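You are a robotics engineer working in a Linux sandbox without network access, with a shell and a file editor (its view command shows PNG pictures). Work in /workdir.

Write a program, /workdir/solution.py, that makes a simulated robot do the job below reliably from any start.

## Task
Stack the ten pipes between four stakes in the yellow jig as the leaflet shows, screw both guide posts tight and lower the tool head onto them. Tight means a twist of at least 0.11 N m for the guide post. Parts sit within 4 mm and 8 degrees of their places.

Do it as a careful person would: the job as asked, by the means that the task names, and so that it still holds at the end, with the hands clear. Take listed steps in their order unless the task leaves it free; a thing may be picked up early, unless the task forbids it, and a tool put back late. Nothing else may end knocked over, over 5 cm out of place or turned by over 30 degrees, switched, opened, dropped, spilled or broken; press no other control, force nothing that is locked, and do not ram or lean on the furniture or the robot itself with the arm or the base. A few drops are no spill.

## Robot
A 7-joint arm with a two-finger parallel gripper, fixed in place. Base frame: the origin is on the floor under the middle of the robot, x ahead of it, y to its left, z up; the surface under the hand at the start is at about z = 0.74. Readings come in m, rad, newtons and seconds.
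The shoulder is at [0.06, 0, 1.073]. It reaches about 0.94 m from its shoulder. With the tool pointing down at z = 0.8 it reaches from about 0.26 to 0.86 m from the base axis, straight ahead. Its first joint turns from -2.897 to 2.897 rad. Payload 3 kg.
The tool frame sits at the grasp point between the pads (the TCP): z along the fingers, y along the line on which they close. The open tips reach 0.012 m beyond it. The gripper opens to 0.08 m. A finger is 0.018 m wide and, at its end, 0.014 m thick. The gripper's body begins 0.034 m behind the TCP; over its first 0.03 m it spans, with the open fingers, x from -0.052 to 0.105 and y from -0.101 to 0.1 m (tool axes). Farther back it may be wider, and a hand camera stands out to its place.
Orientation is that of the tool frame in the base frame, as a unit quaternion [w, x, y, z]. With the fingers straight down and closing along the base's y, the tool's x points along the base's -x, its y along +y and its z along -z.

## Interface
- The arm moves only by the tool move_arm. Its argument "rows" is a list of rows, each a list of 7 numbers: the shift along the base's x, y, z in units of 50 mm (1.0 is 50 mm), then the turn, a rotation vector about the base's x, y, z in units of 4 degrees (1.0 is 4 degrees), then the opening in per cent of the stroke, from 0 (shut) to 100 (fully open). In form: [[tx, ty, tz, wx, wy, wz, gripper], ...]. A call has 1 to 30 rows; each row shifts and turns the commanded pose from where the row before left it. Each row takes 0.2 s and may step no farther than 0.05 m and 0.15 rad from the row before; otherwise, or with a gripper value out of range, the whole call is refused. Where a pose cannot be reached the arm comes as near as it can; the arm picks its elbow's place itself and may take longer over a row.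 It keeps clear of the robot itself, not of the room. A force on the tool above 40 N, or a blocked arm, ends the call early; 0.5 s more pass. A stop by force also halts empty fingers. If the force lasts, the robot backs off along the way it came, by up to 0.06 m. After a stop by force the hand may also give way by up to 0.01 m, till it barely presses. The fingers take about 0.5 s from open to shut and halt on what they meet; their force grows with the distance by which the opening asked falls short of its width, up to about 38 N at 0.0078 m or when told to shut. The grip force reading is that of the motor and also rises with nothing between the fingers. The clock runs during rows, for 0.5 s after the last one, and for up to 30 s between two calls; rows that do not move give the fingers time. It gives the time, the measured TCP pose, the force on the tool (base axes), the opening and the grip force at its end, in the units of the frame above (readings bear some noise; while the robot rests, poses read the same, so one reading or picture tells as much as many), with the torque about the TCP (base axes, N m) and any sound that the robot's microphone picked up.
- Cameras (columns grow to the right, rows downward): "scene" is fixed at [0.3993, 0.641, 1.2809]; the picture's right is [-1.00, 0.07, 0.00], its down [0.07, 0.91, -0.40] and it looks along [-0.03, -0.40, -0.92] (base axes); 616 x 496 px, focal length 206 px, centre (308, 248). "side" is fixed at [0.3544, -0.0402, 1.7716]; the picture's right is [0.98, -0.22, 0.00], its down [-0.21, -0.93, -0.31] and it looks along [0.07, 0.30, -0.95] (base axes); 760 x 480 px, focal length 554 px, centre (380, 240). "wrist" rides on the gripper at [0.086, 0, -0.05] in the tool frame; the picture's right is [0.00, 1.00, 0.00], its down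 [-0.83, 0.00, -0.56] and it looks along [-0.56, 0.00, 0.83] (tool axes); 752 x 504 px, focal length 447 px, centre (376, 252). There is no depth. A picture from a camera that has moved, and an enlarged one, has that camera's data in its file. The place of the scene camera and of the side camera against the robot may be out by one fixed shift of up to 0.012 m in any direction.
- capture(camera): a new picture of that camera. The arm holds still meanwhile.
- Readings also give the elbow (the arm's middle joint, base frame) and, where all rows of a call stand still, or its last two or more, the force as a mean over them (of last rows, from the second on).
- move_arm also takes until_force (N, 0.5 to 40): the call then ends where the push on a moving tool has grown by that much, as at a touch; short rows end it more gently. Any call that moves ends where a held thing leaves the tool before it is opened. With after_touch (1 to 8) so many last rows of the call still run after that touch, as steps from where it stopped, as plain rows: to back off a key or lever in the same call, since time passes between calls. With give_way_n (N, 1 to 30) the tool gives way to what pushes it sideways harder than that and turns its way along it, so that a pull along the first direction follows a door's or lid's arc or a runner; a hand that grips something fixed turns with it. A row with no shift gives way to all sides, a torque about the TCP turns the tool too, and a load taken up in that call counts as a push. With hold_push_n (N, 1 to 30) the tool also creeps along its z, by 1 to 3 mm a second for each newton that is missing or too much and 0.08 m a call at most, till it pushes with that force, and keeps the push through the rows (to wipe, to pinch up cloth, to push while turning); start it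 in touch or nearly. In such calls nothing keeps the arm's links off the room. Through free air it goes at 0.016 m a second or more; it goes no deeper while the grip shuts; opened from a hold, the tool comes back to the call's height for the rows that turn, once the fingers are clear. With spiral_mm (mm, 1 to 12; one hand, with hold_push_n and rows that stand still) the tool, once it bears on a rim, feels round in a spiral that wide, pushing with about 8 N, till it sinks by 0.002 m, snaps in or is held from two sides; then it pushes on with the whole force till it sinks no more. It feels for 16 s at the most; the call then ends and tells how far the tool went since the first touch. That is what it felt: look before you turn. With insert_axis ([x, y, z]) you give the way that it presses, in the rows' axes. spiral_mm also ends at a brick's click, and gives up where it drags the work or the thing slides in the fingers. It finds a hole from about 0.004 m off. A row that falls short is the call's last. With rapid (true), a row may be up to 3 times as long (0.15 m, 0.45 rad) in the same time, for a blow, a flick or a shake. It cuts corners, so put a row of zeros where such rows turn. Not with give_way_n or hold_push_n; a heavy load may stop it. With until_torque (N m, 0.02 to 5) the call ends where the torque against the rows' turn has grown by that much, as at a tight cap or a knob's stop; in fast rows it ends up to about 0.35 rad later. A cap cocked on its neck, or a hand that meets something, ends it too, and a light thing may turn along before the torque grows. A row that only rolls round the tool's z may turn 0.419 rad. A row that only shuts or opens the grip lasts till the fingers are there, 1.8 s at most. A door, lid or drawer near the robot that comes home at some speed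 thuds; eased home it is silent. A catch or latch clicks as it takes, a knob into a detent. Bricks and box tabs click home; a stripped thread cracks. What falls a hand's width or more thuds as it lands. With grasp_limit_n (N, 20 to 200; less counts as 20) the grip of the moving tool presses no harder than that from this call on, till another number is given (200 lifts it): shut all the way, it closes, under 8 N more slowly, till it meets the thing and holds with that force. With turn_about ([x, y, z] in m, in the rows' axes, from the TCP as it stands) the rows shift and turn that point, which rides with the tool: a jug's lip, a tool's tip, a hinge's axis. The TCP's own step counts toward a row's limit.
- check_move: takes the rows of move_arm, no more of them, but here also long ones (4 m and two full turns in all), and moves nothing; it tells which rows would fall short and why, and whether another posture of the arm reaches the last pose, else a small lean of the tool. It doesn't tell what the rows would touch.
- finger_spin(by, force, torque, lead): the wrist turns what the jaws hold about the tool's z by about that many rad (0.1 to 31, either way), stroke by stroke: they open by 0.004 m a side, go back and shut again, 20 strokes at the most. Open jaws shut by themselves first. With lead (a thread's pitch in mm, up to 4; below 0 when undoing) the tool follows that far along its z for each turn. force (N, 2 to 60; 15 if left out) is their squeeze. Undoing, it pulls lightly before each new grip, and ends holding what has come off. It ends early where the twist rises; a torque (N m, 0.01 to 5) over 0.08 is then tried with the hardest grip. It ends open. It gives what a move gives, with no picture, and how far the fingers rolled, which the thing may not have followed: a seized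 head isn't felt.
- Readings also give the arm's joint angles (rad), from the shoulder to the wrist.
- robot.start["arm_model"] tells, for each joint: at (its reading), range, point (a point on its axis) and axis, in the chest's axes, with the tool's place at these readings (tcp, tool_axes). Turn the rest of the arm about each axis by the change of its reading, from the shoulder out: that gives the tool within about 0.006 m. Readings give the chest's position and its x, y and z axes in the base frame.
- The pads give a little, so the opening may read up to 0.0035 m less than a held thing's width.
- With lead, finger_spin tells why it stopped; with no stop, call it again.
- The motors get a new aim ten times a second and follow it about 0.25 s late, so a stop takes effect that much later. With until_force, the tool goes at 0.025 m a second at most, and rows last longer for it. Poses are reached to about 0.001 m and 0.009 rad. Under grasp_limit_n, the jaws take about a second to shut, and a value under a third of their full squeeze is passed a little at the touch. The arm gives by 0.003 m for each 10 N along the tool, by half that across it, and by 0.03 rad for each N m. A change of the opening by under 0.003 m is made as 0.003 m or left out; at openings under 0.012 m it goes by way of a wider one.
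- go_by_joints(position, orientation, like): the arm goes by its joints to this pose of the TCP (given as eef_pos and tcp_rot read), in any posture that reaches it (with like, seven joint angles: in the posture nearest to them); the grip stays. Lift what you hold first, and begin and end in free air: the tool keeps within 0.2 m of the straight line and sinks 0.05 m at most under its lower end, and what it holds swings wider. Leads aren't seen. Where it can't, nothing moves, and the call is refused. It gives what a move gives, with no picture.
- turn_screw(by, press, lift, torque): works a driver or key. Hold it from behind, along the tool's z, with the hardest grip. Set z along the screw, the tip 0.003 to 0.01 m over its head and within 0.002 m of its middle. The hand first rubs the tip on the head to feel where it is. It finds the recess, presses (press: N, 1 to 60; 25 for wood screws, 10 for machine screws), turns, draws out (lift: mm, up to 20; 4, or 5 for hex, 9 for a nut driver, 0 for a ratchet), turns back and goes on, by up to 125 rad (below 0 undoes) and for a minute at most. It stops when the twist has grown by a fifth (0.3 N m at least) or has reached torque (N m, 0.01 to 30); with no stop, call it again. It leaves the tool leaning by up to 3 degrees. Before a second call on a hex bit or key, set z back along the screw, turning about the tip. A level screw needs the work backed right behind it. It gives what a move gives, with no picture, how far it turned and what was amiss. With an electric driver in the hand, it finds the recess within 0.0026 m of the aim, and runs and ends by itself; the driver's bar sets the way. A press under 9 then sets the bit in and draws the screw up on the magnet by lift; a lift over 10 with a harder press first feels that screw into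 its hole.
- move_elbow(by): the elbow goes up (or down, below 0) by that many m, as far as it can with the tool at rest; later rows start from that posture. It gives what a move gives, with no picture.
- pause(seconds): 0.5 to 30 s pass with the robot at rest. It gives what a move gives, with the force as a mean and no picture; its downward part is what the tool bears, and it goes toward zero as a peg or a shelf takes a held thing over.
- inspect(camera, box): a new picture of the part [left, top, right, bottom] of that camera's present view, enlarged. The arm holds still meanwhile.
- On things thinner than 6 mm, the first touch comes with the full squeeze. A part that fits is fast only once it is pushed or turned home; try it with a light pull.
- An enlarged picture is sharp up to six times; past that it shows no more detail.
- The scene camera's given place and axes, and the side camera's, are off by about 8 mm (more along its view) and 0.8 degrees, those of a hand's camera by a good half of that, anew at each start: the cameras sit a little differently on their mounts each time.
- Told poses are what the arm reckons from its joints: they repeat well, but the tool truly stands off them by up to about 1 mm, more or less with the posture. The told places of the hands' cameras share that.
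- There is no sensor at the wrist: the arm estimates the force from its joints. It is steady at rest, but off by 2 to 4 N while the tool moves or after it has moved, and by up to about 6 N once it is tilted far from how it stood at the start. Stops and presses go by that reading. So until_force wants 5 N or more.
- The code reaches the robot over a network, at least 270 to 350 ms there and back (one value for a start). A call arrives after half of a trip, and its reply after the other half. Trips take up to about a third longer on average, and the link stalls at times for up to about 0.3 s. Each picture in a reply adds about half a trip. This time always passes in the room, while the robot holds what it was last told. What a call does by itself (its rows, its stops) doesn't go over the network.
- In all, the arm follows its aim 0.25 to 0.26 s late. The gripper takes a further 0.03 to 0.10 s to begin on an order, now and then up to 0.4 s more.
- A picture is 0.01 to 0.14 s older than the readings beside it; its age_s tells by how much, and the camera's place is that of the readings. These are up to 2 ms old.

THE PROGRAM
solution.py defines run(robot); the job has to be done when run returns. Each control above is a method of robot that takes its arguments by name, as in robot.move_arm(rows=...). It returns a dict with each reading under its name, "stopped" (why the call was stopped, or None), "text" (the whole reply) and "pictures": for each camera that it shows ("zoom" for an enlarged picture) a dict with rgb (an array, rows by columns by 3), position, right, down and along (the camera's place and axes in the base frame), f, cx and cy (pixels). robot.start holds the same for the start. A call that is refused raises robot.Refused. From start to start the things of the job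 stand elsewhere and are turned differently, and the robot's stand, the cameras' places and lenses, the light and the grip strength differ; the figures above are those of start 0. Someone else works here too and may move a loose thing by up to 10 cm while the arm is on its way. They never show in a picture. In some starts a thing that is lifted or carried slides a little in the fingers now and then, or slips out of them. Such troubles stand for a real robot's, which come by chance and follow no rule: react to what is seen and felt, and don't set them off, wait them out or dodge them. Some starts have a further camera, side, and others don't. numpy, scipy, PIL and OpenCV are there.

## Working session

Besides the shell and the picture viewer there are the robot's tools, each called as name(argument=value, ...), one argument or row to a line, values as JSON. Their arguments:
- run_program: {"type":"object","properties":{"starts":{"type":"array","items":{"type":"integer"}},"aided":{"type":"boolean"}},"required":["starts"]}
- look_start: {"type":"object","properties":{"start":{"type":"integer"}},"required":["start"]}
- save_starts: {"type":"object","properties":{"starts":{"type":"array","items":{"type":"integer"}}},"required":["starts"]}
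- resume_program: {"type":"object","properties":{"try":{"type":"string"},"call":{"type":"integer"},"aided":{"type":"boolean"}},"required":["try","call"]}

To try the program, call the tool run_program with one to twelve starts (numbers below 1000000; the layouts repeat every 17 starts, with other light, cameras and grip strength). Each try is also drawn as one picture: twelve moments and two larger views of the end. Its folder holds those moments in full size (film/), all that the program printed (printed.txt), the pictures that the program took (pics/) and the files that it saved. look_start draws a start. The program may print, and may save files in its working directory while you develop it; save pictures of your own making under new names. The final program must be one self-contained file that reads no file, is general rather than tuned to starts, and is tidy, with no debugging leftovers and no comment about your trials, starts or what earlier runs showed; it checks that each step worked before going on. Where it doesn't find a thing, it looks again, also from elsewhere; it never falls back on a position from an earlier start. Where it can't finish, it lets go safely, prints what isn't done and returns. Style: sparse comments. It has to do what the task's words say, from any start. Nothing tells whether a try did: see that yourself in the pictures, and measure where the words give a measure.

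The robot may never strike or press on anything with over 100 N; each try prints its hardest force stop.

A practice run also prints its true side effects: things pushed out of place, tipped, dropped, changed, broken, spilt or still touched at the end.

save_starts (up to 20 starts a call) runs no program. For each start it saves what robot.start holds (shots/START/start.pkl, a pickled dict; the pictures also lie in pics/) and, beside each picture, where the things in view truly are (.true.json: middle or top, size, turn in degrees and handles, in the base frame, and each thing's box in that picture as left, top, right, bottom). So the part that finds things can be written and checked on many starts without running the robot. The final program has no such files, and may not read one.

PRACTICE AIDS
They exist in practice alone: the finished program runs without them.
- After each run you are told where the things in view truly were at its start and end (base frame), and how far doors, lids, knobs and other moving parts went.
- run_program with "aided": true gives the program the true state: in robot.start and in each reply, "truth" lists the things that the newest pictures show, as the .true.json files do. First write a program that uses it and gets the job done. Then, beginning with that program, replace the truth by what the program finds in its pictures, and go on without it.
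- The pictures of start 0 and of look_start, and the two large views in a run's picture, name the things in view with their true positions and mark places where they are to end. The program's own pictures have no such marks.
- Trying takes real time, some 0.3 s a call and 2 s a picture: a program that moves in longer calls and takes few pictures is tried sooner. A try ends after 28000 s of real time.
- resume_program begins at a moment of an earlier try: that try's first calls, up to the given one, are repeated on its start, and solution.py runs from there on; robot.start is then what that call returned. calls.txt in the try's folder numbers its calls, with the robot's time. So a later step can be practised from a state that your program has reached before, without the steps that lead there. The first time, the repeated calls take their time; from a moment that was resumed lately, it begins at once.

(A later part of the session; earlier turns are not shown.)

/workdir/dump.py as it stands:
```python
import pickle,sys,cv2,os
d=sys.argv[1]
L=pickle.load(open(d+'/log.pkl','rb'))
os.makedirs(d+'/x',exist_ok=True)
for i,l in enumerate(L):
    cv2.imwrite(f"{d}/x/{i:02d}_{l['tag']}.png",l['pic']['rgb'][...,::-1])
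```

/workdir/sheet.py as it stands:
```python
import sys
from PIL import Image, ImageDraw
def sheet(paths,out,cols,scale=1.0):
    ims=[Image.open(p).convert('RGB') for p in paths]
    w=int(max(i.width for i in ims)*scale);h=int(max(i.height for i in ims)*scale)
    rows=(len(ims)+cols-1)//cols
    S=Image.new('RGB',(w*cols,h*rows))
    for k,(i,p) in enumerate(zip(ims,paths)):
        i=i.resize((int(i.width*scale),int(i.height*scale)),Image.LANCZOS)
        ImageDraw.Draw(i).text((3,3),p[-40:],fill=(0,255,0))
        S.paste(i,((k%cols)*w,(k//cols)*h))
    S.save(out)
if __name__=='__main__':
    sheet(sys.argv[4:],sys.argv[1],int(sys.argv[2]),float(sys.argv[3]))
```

View /workdir/v/a.png

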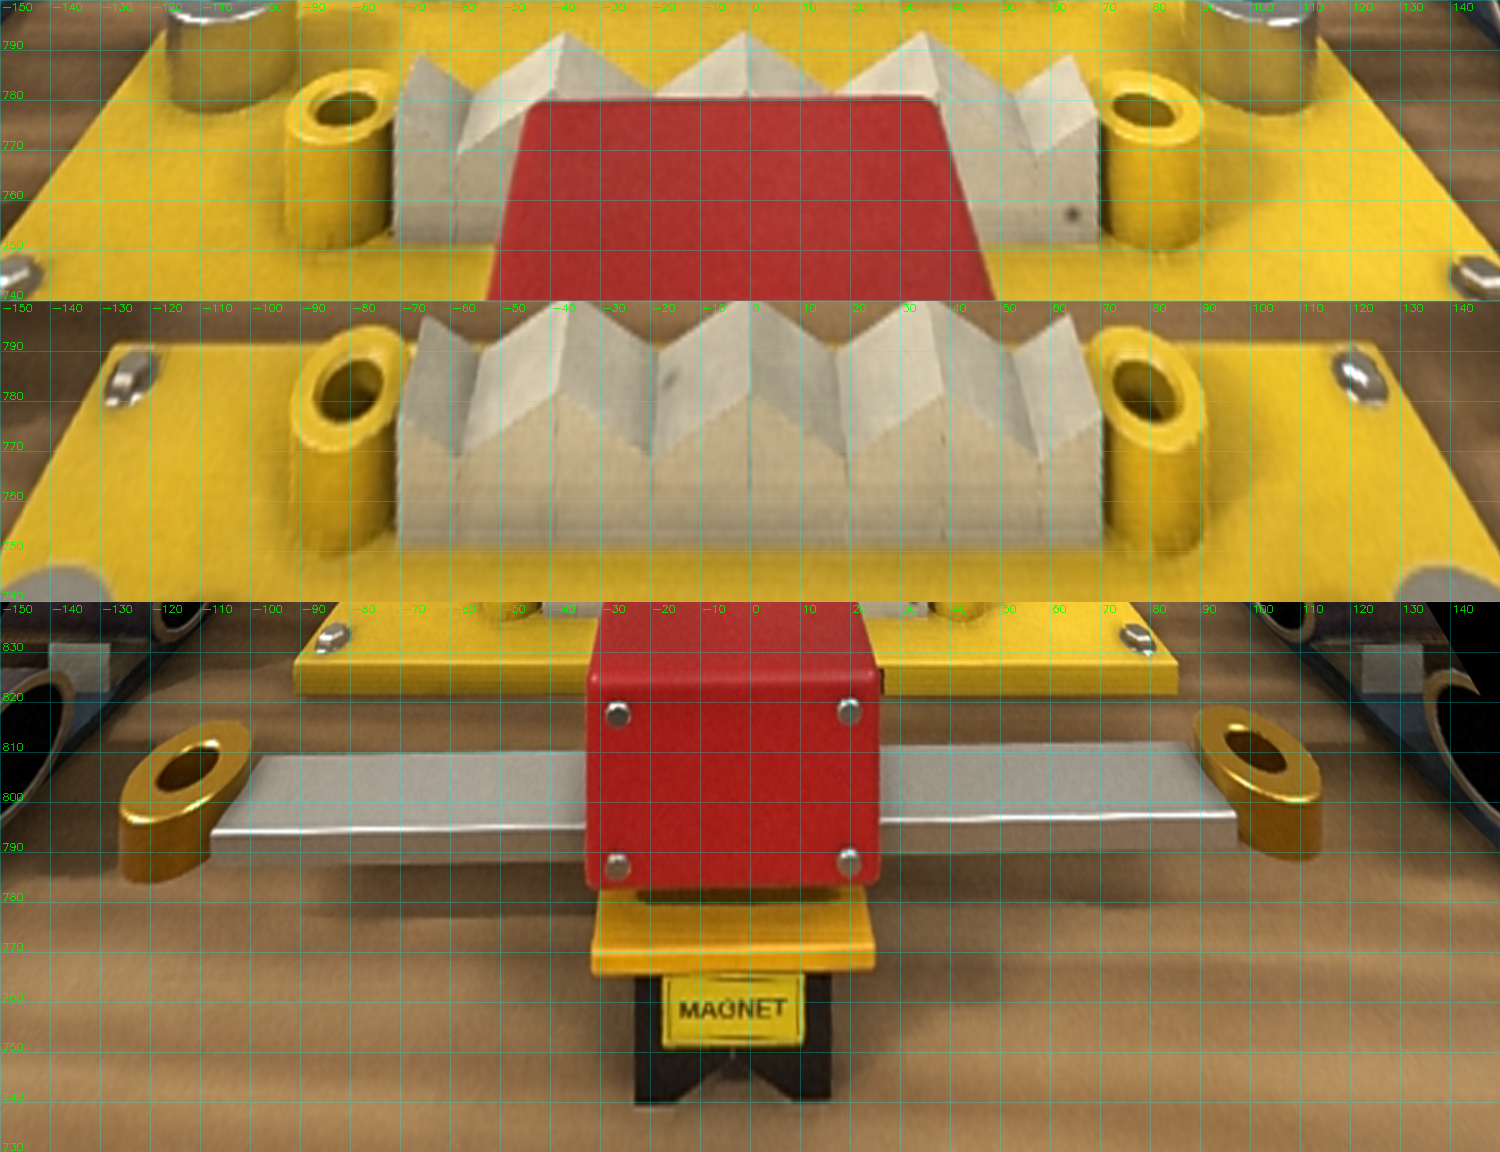

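View /workdir/v/b.png

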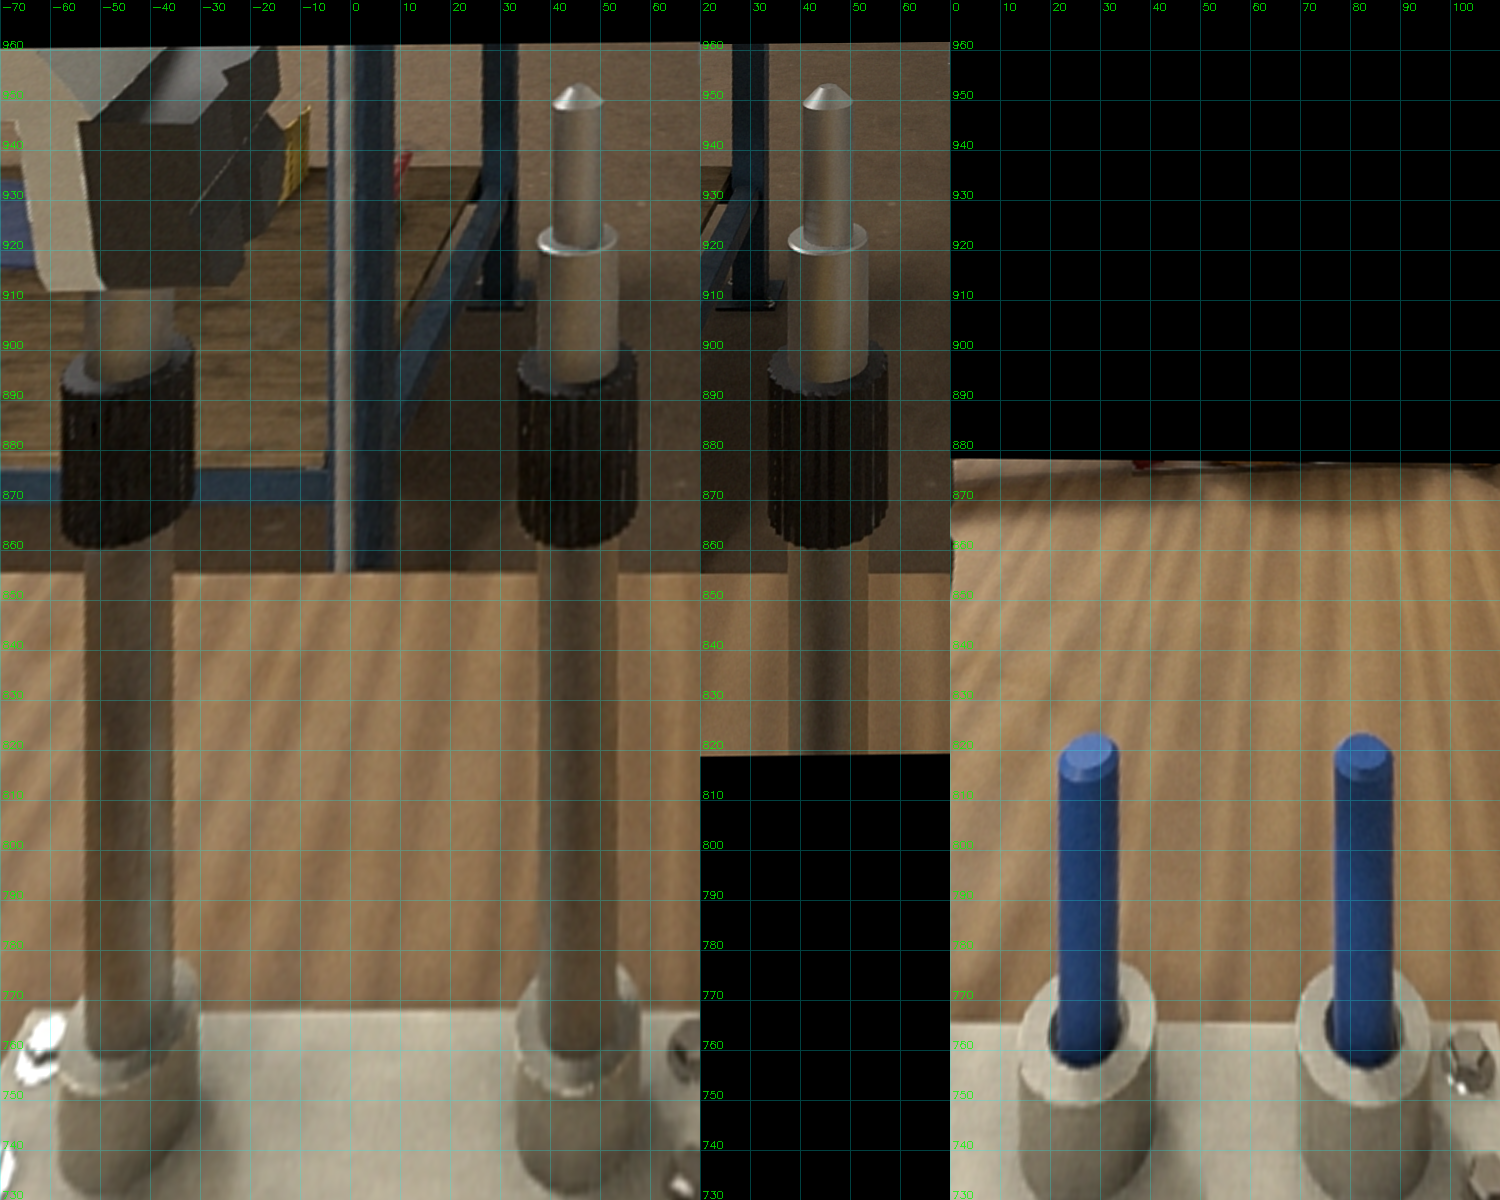

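```bash
cd /workdir; cat > lib0.py <<'E'
import numpy as np, cv2, pickle
from scipy.spatial.transform import Rotation as Rot
np.set_printoptions(precision=4,suppress=True,linewidth=150)
d=np.radians
def quat_R(q): return Rot.from_quat([q[1],q[2],q[3],q[0]]).as_matrix()
def toolR(yaw,pitch=0.0,roll=0.0):
    c,s=np.cos(yaw),np.sin(yaw)
    R=np.array([[-c,-s,0],[-s,c,0],[0,0,-1.0]])
    return R@Rot.from_rotvec([0,-pitch,0]).as_matrix()@Rot.from_rotvec([roll,0,0]).as_matrix()
class Arm:
    def __init__(s,robot,g=100):
        s.r=robot; s.last=robot.start; s.g=g; s.log=[]
    @property
    def p(s): return np.array(s.last['eef_pos'])
    @property
    def R(s): return quat_R(s.last['tcp_rot'])
    def say(s,tag):
        l=s.last; print(tag,l['time'],l['eef_pos'],'F',l['contact_force'],'T',l['ft_torque'],'w',l['width'],l['gripper_force'],l['stopped'] or '')
    def go(s,p=None,R=None,g=None,step=0.04,hold=0,**kw):
        p=s.p if p is None else np.array(p,float); R=s.R if R is None else R
        if g is not None: s.g=g
        dd=p-s.p; w=Rot.from_matrix(R@s.R.T).as_rotvec()
        n=int(max(1,np.ceil(np.linalg.norm(dd)/step),np.ceil(np.linalg.norm(w)/0.14)))
        rows=[list(dd/n/0.05)+list(np.degrees(w)/n/4)+[s.g]]*n+[[0]*6+[s.g]]*hold
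        while rows:
            s.last=s.r.move_arm(rows=rows[:30],**kw); rows=rows[30:]
        s.say('go err %s %s'%(np.round((s.p-p)*1000,1),np.round(np.degrees(Rot.from_matrix(s.R@R.T).as_rotvec()),1)))
        return s.last
    def grip(s,g,n=1,**kw):
        s.g=g; s.last=s.r.move_arm(rows=[[0]*6+[g]]*n,**kw); s.say('grip')
    def cap(s,tag,box=None,cam='wrist'):
        r=s.r.capture(camera=cam) if box is None else s.r.inspect(camera=cam,box=box)
        p=list(r['pictures'].values())[0]
        s.log.append(dict(tag=tag,pic=p,pos=s.last['eef_pos'],rot=s.last['tcp_rot']))
        pickle.dump(s.log,open('log.pkl','wb'))
J=np.array([0.4778,0.3207,0]); U=np.array([1,-1,0])/2**.5; V=np.array([1,1,0])/2**.5; Z=np.array([0,0,1.])
P=lambda u,v,z: J+u*U+v*V+z*Z
E
cat lib0.py > solution.py; cat >> solution.py <<'E'
def run(robot):
    a=Arm(robot)
    for i in range(3): a.grip(100)
    c=np.array([0.3993,0.641,1.2809])
    a.go([0.39,0.38,1.12],toolR(d(90)));a.go([0.39,0.38,1.12],toolR(d(90)))
    a.cap('hand',[160,0,460,240],'scene')
    a.go([0.39,0.38,1.12],toolR(d(0)));a.cap('hand',[160,0,460,240],'scene')
    a.grip(42);a.cap('fing')
    a.go([0.39,0.45,1.10],toolR(d(90),d(50)));a.cap('hand',[160,0,460,240],'scene')
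    a.go([0.39,0.45,1.10],toolR(d(0),0,d(50)));a.cap('hand',[160,0,460,240],'scene')
    a.grip(0);a.cap('fing')
    R=toolR(d(45))
    a.go(P(-.4,-.0825,.9),R,g=40)
    a.go(P(-.4,-.0825,.84),R);a.go(P(-.4,-.0825,.84),R); a.cap('stake')
    a.go(P(-.4,-.0825,.809),R)
    a.grip(0); a.cap('stake')
    a.go(P(-.4,-.0825,.89),R,hold=3); a.cap('stake')
    a.go(P(-.083,-.045,.89),R)
    a.go(P(-.083,-.045,.845),R);a.go(P(-.083,-.045,.84),R); a.cap('stake')
    a.go(P(-.083,-.045,.805),R,until_force=8); print(a.last['text']); a.cap('stake')
    a.grip(40); a.go(P(-.083,-.045,.9),R); a.cap('stake')
    R=toolR(d(135))
    a.go(P(-.267,-.128,.86),R,g=65); a.go(P(-.267,-.128,.82),R);a.cap('pipe')
    a.go(P(-.267,-.128,.776),R); a.grip(0); a.cap('pipe')
    a.go(P(-.267,-.128,.88),R,hold=4); a.cap('pipe')
    R=toolR(d(45))
    a.go(P(-.058,0,.88),R); a.go(P(-.058,0,.81),R); a.cap('pipe')
    a.go(P(-.058,0,.785),R,until_force=8); print(a.last['text']); a.cap('pipe')
    a.grip(50); a.go(P(-.058,0,.9),R); a.cap('pipe')
    a.go(P(0.2,-.045,1.03),R)
    a.go(P(0.4,-.045,1.0),R,g=50);a.go(P(0.4,-.045,.97),R); a.cap('post')
    a.go(P(0.4,-.045,.922),R,until_force=8); a.cap('post')
    a.grip(0); a.go(P(0.4,-.045,.95),R,until_force=15); a.cap('post')
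    a.go(P(0.4,-.045,1.02),R,hold=4); a.cap('post')
    a.go(P(0.124,0,1.02),R); a.go(P(0.124,0,.95),R);a.go(P(0.124,0,.946),R); a.cap('post')
    a.go(P(0.124,0,.92),R,until_force=6); print(a.last['text']); a.cap('post')
    a.last=robot.pause(seconds=0.5); a.say('pause')
    for i in range(3):
        a.last=robot.finger_spin(by=20,force=20,torque=0.2,lead=1.5); print(a.last['text']); a.cap('spin')
E
```

```text
(no output)
```

run_program(
  starts=[0],
)

```text
start 0: the program ran to its end; ended at 239 s after 74 calls; force stops 0; side effects: none; picture: runs/004_start0/film.png
truly, at the start (base frame, m): short pipe middle [0.204, 0.414, 0.771], turned 45.0 degrees; short pipe middle [0.574, 0.044, 0.771], turned 45.0 degrees; short pipe middle [0.247, 0.462, 0.771], turned 45.0 degrees; short pipe middle [0.616, 0.093, 0.771], turned 45.0 degrees; short pipe middle [0.289, 0.51, 0.771], turned 45.0 degrees; short pipe middle [0.662, 0.137, 0.771], turned 45.0 degrees; short pipe middle [0.337, 0.553, 0.771], turned 45.0 degrees; short pipe middle [0.705, 0.185, 0.771], turned 45.0 degrees; short pipe middle [0.379, 0.601, 0.771], turned 45.0 degrees; short pipe middle [0.757, 0.223, 0.771], turned 45.0 degrees; blue stake middle [0.136, 0.546, 0.783], turned -45.0 degrees; blue stake middle [0.175, 0.585, 0.783], turned -45.0 degrees; blue stake middle [0.214, 0.624, 0.783], turned -45.0 degrees; blue stake middle [0.253, 0.663, 0.783], turned -45.0 degrees; red tool head middle [0.371, 0.219, 0.783], turned -44.0 degrees; guide post middle [0.728, 0.007, 0.854], turned -45.0 degrees
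truly, at the end (base frame, m): short pipe middle [0.432, 0.358, 0.79], turned -45.0 degrees; short pipe middle [0.574, 0.044, 0.771], turned 45.0 degrees; short pipe middle [0.247, 0.462, 0.771], turned 45.0 degrees; short pipe middle [0.616, 0.093, 0.771], turned 45.0 degrees; short pipe middle [0.289, 0.51, 0.771], turned 45.0 degrees; short pipe middle [0.662, 0.137, 0.771], turned 45.0 degrees; short pipe middle [0.337, 0.553, 0.771], turned 45.0 degrees; short pipe middle [0.705, 0.185, 0.771], turned 45.0 degrees; short pipe middle [0.379, 0.601, 0.771], turned 45.0 degrees; short pipe middle [0.757, 0.223, 0.771], turned 45.0 degrees; blue stake middle [0.387, 0.349, 0.789], turned -45.0 degrees; blue stake middle [0.175, 0.585, 0.783], turned -45.0 degrees; blue stake middle [0.214, 0.624, 0.783], turned -45.0 degrees; blue stake middle [0.253, 0.663, 0.783], turned -45.0 degrees; red tool head middle [0.371, 0.219, 0.783], turned -44.0 degrees; guide post middle [0.565, 0.234, 0.862], turned -45.0 degrees
[-0.4, -1.3, -4.6] T [0.25, -0.05, 0.09] w 0.0156 38.1 
go err [ 0.1  0.7 14.2] [-0.   0.1  0. ] 90.6 [0.5656, 0.2337, 0.9342] F [-0.9, 0.2, -3.0] T [0.06, -0.23, 0.11] w 0.0156 37.7 stopped in row 1: the force on the tool changed by as much as was asked; the commanded pose now lies on the row's line, as far along as the tool got
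time: 90.6
eef_pos: [0.5656, 0.2337, 0.9342]
tcp_rot: [-0.001, -0.383, 0.924, 0.0]
contact_force: [-0.9, 0.2, -3.0]
ft_torque: [0.06, -0.23, 0.11]
width: 0.0156
gripper_force: 37.7
joint angles: [0.487, 0.209, -0.054, 2.178, 0.016, 0.756, -0.365]
elbow: [0.191, 0.0639, 1.365]
joints allow a turn about the tool's z of: [2.443, -3.316]
chest position: [-0.0002, 0.0001, 1.0731]
chest axes: [[1.0, 0.0, -0.0001], [0.0, 1.0, 0.0], [0.0001, 0.0, 1.0]]
stopped in row 1: the force on the tool changed by as much as was asked; the commanded pose now lies on the row's line, as far along as the tool got
pause 92.5 [0.5656, 0.2337, 0.9342] F [-1.2, 0.3, -3.1] T [0.01, -0.24, 0.11] w 0.0156 37.9 
time: 151.2
eef_pos: [0.5654, 0.2326, 0.9303]
tcp_rot: [0.004, 0.611, 0.792, -0.003]
contact_force: [-1.7, 0.2, -0.3]
mean force: [-1.7, 0.34, -0.22]
ft_torque: [-0.14, -0.17, 0.07]
width: 0.0257
gripper_force: 0.0
joint angles: [0.478, 0.215, -0.044, 2.183, -0.002, 0.747, 1.749]
elbow: [0.193, 0.0648, 1.3642]
chest position: [-0.0003, 0.0001, 1.0731]
chest axes: [[1.0, 0.0, 0.0], [0.0, 1.0, 0.0], [0.0, 0.0, 1.0]]
fingers rolled: 17.802
strokes: 7
time: 185.8
eef_pos: [0.5653, 0.2332, 0.9314]
tcp_rot: [-0.002, -0.49, 0.872, -0.002]
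contact_force: [-2.8, -1.2, 0.6]
mean force: [-2.84, -1.31, 0.5]
ft_torque: [-0.01, -0.28, -0.01]
width: 0.0255
gripper_force: 0.1
joint angles: [0.211, 0.22, 0.225, 2.178, -0.077, 0.754, -0.536]
elbow: [0.2001, 0.049, 1.3638]
chest position: [-0.0003, 0.0001, 1.0731]
chest axes: [[1.0, 0.0, 0.0], [0.0, 1.0, 0.0], [0.0, 0.0, 1.0]]
fingers rolled: 3.857
strokes: 4
stopped: the twist at the wrist rose to the torque asked for
time: 238.5
eef_pos: [0.5657, 0.2329, 0.9327]
tcp_rot: [0.003, 0.95, -0.312, -0.002]
contact_force: [-1.5, 0.3, -0.1]
mean force: [-1.52, 0.3, -0.37]
ft_torque: [-0.03, -0.17, 0.08]
width: 0.0255
gripper_force: 0.1
joint angles: [0.021, 0.234, 0.417, 2.173, -0.138, 0.766, -1.979]
elbow: [0.2059, 0.036, 1.3628]
chest position: [-0.0003, 0.0001, 1.0731]
chest axes: [[1.0, 0.0, 0.0], [0.0, 1.0, 0.0], [0.0, 0.0, 1.0]]
fingers rolled: 7.924
strokes: 7
stopped: the twist at the wrist rose to the torque asked for
```

```bash
cd /workdir; grep -E '^(go|grip|pause)' runs/004_start0/printed.txt | cut -c1-190; python3 dump.py runs/004_start0; ls runs/004_start0/x;  python3 sheet.py v/a.png 2 1 runs/004_start0/x/0[0-5]_*.png;python3 sheet.py v/b.png 4 0.62 runs/004_start0/x/{0[6-9],[12]*}_*.png
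```

```text
grip 0.9 [0.293, 0.4577, 1.1009] F [0.2, 0.0, 0.1] T [0.0, 0.02, -0.01] w 0.0801 0.1 
grip 2.0 [0.293, 0.4577, 1.1009] F [0.1, 0.1, 0.0] T [0.0, 0.01, -0.02] w 0.0801 0.0 
grip 3.0 [0.293, 0.4577, 1.1009] F [0.0, 0.0, -0.1] T [0.01, -0.01, 0.0] w 0.0801 0.1 
go err [ 0.6 -0.3  0.5] [0.1 0.1 0.3] 6.2 [0.3906, 0.3797, 1.1205] F [-0.7, -0.2, 1.1] T [0.02, -0.12, 0.01] w 0.0801 0.0 
go err [-0.9 -0.5  0.3] [ 0.   0.2 -0.5] 7.3 [0.3891, 0.3795, 1.1203] F [-1.1, 0.4, 2.4] T [-0.01, -0.23, 0.03] w 0.0801 0.2 
go err [ 1.  -0.1 -0.3] [-0.2  0.1 -0.1] 11.0 [0.391, 0.3799, 1.1197] F [-0.3, -0.8, -0.4] T [0.0, -0.1, 0.0] w 0.0801 0.0 
grip 12.8 [0.3909, 0.38, 1.1198] F [-0.4, -1.1, -0.6] T [0.02, -0.11, -0.01] w 0.0334 0.1 
go err [-0.6  0.4 -0.3] [ 0.4 -0.3  0.2] 16.8 [0.3894, 0.4504, 1.0997] F [0.5, -1.3, 1.4] T [-0.07, -0.06, 0.05] w 0.0334 0.1 
go err [-0.9 -0.6  1.4] [-0.2 -0.1 -0.3] 21.4 [0.3891, 0.4494, 1.1014] F [-1.4, 0.3, 0.4] T [0.02, -0.14, 0.29] w 0.0334 0.1 
grip 23.1 [0.3891, 0.4505, 1.1003] F [-3.3, 0.7, 0.4] T [-0.03, -0.26, 0.4] w 0.0 27.3 
go err [-0.3 -0.9  0.5] [-0.1 -0.   0.2] 26.2 [0.1363, 0.5443, 0.9005] F [0.0, -0.3, 0.3] T [0.06, 0.0, 0.08] w 0.0319 0.1 
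go err [-0.   0.2 -0.2] [ 0.1  0.1 -0.4] 27.5 [0.1366, 0.5454, 0.8398] F [-1.7, -1.1, 0.1] T [0.11, -0.26, 0.15] w 0.0319 0.0 
go err [ 0.2  0.3 -0.7] [0.2 0.1 0. ] 28.6 [0.1368, 0.5455, 0.8393] F [-0.9, -0.2, -0.4] T [-0.01, -0.16, 0.2] w 0.0319 0.0 
go err [ 0.2 -0.2  0.2] [-0.3  0.   0. ] 30.1 [0.1368, 0.545, 0.8092] F [-0.5, -0.3, 0.2] T [0.01, -0.13, 0.04] w 0.0319 0.0 
grip 31.4 [0.1364, 0.5447, 0.8092] F [-0.1, -0.3, 0.2] T [0.01, -0.1, 0.03] w 0.0114 38.2 
go err [-0.   0.7 -0.4] [0.  0.  0.1] 33.9 [0.1366, 0.5459, 0.8896] F [-0.3, -1.1, -1.2] T [0.15, -0.06, 0.09] w 0.0114 37.4 
go err [ 0.3 -0.4  0.8] [-0.   0.1  0. ] 36.9 [0.3876, 0.3472, 0.8908] F [0.1, -0.9, -2.3] T [0.09, 0.0, 0.05] w 0.0114 37.6 
go err [0.2 0.2 0.1] [ 0.2 -0.4  0.1] 38.2 [0.3875, 0.3478, 0.8451] F [-0.1, 0.1, -1.0] T [-0.06, -0.04, 0.0] w 0.0114 38.0 
go err [-0.8 -0.1 -0.1] [0.3 0.2 0. ] 39.3 [0.3865, 0.3475, 0.8399] F [-0.9, -1.5, -1.0] T [0.13, -0.09, 0.06] w 0.0114 38.0 
go err [-0.5 -0.1 10.3] [-0.4  0.2 -0.3] 42.0 [0.3868, 0.3475, 0.8153] F [0.2, -0.6, 0.4] T [0.03, 0.04, 0.15] w 0.0114 38.0 stopped in row 1: the force on the tool changed by as much as was
gripper_force: 38.0
grip 43.7 [0.3878, 0.3477, 0.8153] F [-0.3, -1.0, 0.2] T [0.08, -0.04, 0.11] w 0.0323 0.1 
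go err [-0.7 -0.4 -0.1] [0.2 0.2 0.2] 45.3 [0.3866, 0.3472, 0.8999] F [-0.8, 0.6, -0.3] T [-0.12, -0.14, -0.14] w 0.0323 0.0 
go err [0.  0.2 0.1] [-0.   0.3  0.3] 49.1 [0.1985, 0.4192, 0.8601] F [-2.3, -1.0, 0.2] T [0.23, -0.25, 0.07] w 0.0524 0.2 
go err [-0.8  0.8  0.2] [ 0.1 -0.4 -0.3] 50.3 [0.1977, 0.4198, 0.8202] F [-1.7, -0.1, 0.4] T [-0.02, -0.23, 0.17] w 0.0524 0.0 
go err [ 0.6 -0.4 -0.2] [ 0.1  0.2 -0.3] 52.1 [0.1991, 0.4186, 0.7758] F [-1.3, -0.1, 0.8] T [0.05, -0.15, 0.11] w 0.0524 0.1 
grip 53.8 [0.1994, 0.4186, 0.7759] F [0.0, 1.2, -0.4] T [-0.11, -0.11, 0.14] w 0.033 38.1 
go err [-0.4 -0.5 -0.1] [ 0.1  0.2 -0.3] 56.6 [0.1981, 0.4185, 0.8799] F [-1.2, -0.6, -4.7] T [0.09, -0.05, 0.08] w 0.033 38.2 
go err [0.1 1.  0.1] [-0.3 -0.1  0.1] 60.4 [0.4369, 0.3627, 0.8801] F [-2.3, -0.6, -3.6] T [0.02, -0.31, 0.08] w 0.033 38.0 
go err [ 0.2 -0.6 -0.3] [ 0.1  0.  -0.2] 61.7 [0.437, 0.3611, 0.8097] F [-0.5, -0.8, -3.6] T [0.07, -0.12, 0.09] w 0.033 38.1 
go err [0.1 0.8 9.7] [0.1 0.  0. ] 64.2 [0.4369, 0.3625, 0.7947] F [-1.7, 0.4, -2.8] T [-0.11, -0.17, 0.16] w 0.033 38.0 stopped in row 1: the force on the tool changed by as much as was ask
gripper_force: 38.0
grip 65.9 [0.437, 0.3614, 0.7948] F [-0.7, 1.0, -0.9] T [-0.13, -0.08, 0.08] w 0.04 0.1 
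go err [-0.8  0.5 -0.4] [0.1 0.  0. ] 67.5 [0.436, 0.3622, 0.8996] F [-1.0, -0.2, -1.4] T [-0.04, -0.21, 0.0] w 0.04 0.0 
go err [-0.2 -0.4  1. ] [0.2 0.2 0. ] 70.5 [0.5872, 0.1471, 1.031] F [-2.8, -0.7, -1.1] T [0.1, -0.25, 0.06] w 0.04 0.1 
go err [ 0.6  0.5 -0.5] [-0.4  0.2  0.2] 72.5 [0.7294, 0.0065, 0.9995] F [-2.0, -0.4, -2.3] T [0.1, -0.26, -0.05] w 0.04 0.0 
go err [-0.3 -0.4  0.5] [ 0.1 -0.2 -0.4] 73.6 [0.7285, 0.0056, 0.9705] F [0.0, -0.7, 0.8] T [0.07, -0.01, 0.02] w 0.04 0.0 
go err [-0.3  0.5 -0.6] [ 0.  -0.1  0. ] 76.9 [0.7285, 0.0065, 0.9214] F [-1.5, -0.5, -0.2] T [0.0, -0.19, 0.08] w 0.04 0.0 
grip 78.7 [0.7285, 0.0065, 0.9216] F [-1.3, -0.4, 0.0] T [-0.02, -0.19, 0.08] w 0.0156 38.3 
go err [ 0.4  0.3 -0.3] [ 0.  -0.1  0. ] 80.7 [0.7292, 0.0063, 0.9497] F [-0.6, 0.2, -4.0] T [0.0, -0.09, 0.01] w 0.0156 38.2 
go err [0.5 0.5 0.1] [0. 0. 0.] 83.2 [0.7293, 0.0065, 1.0201] F [-1.5, -2.7, -3.2] T [0.31, -0.16, -0.03] w 0.0156 38.2 
go err [-1.2 -0.4  0.3] [0. 0. 0.] 86.0 [0.5643, 0.2326, 1.0203] F [-1.8, -0.5, -3.2] T [0.15, -0.23, -0.02] w 0.0156 38.2 
go err [ 1.2  0.2 -0.2] [-0.   0.1  0. ] 87.2 [0.5667, 0.2332, 0.9498] F [-2.3, 0.8, -4.5] T [0.06, -0.32, 0.07] w 0.0156 38.4 
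go err [-0.2  0.2 -0.1] [-0.1  0.2  0. ] 88.3 [0.5653, 0.2332, 0.9459] F [-0.4, -1.3, -4.6] T [0.25, -0.05, 0.09] w 0.0156 38.1 
go err [ 0.1  0.7 14.2] [-0.   0.1  0. ] 90.6 [0.5656, 0.2337, 0.9342] F [-0.9, 0.2, -3.0] T [0.06, -0.23, 0.11] w 0.0156 37.7 stopped in row 1: the force on the tool changed by as much as w
gripper_force: 37.7
pause 92.5 [0.5656, 0.2337, 0.9342] F [-1.2, 0.3, -3.1] T [0.01, -0.24, 0.11] w 0.0156 37.9 
gripper_force: 0.0
gripper_force: 0.1
gripper_force: 0.1
00_hand.png
01_hand.png
02_fing.png
03_hand.png
04_hand.png
05_fing.png
06_stake.png
07_stake.png
08_stake.png
09_stake.png
10_stake.png
11_stake.png
12_pipe.png
13_pipe.png
14_pipe.png
15_pipe.png
16_pipe.png
17_pipe.png
18_post.png
19_post.png
20_post.png
21_post.png
22_post.png
23_post.png
24_spin.png
25_spin.png
26_spin.png
```

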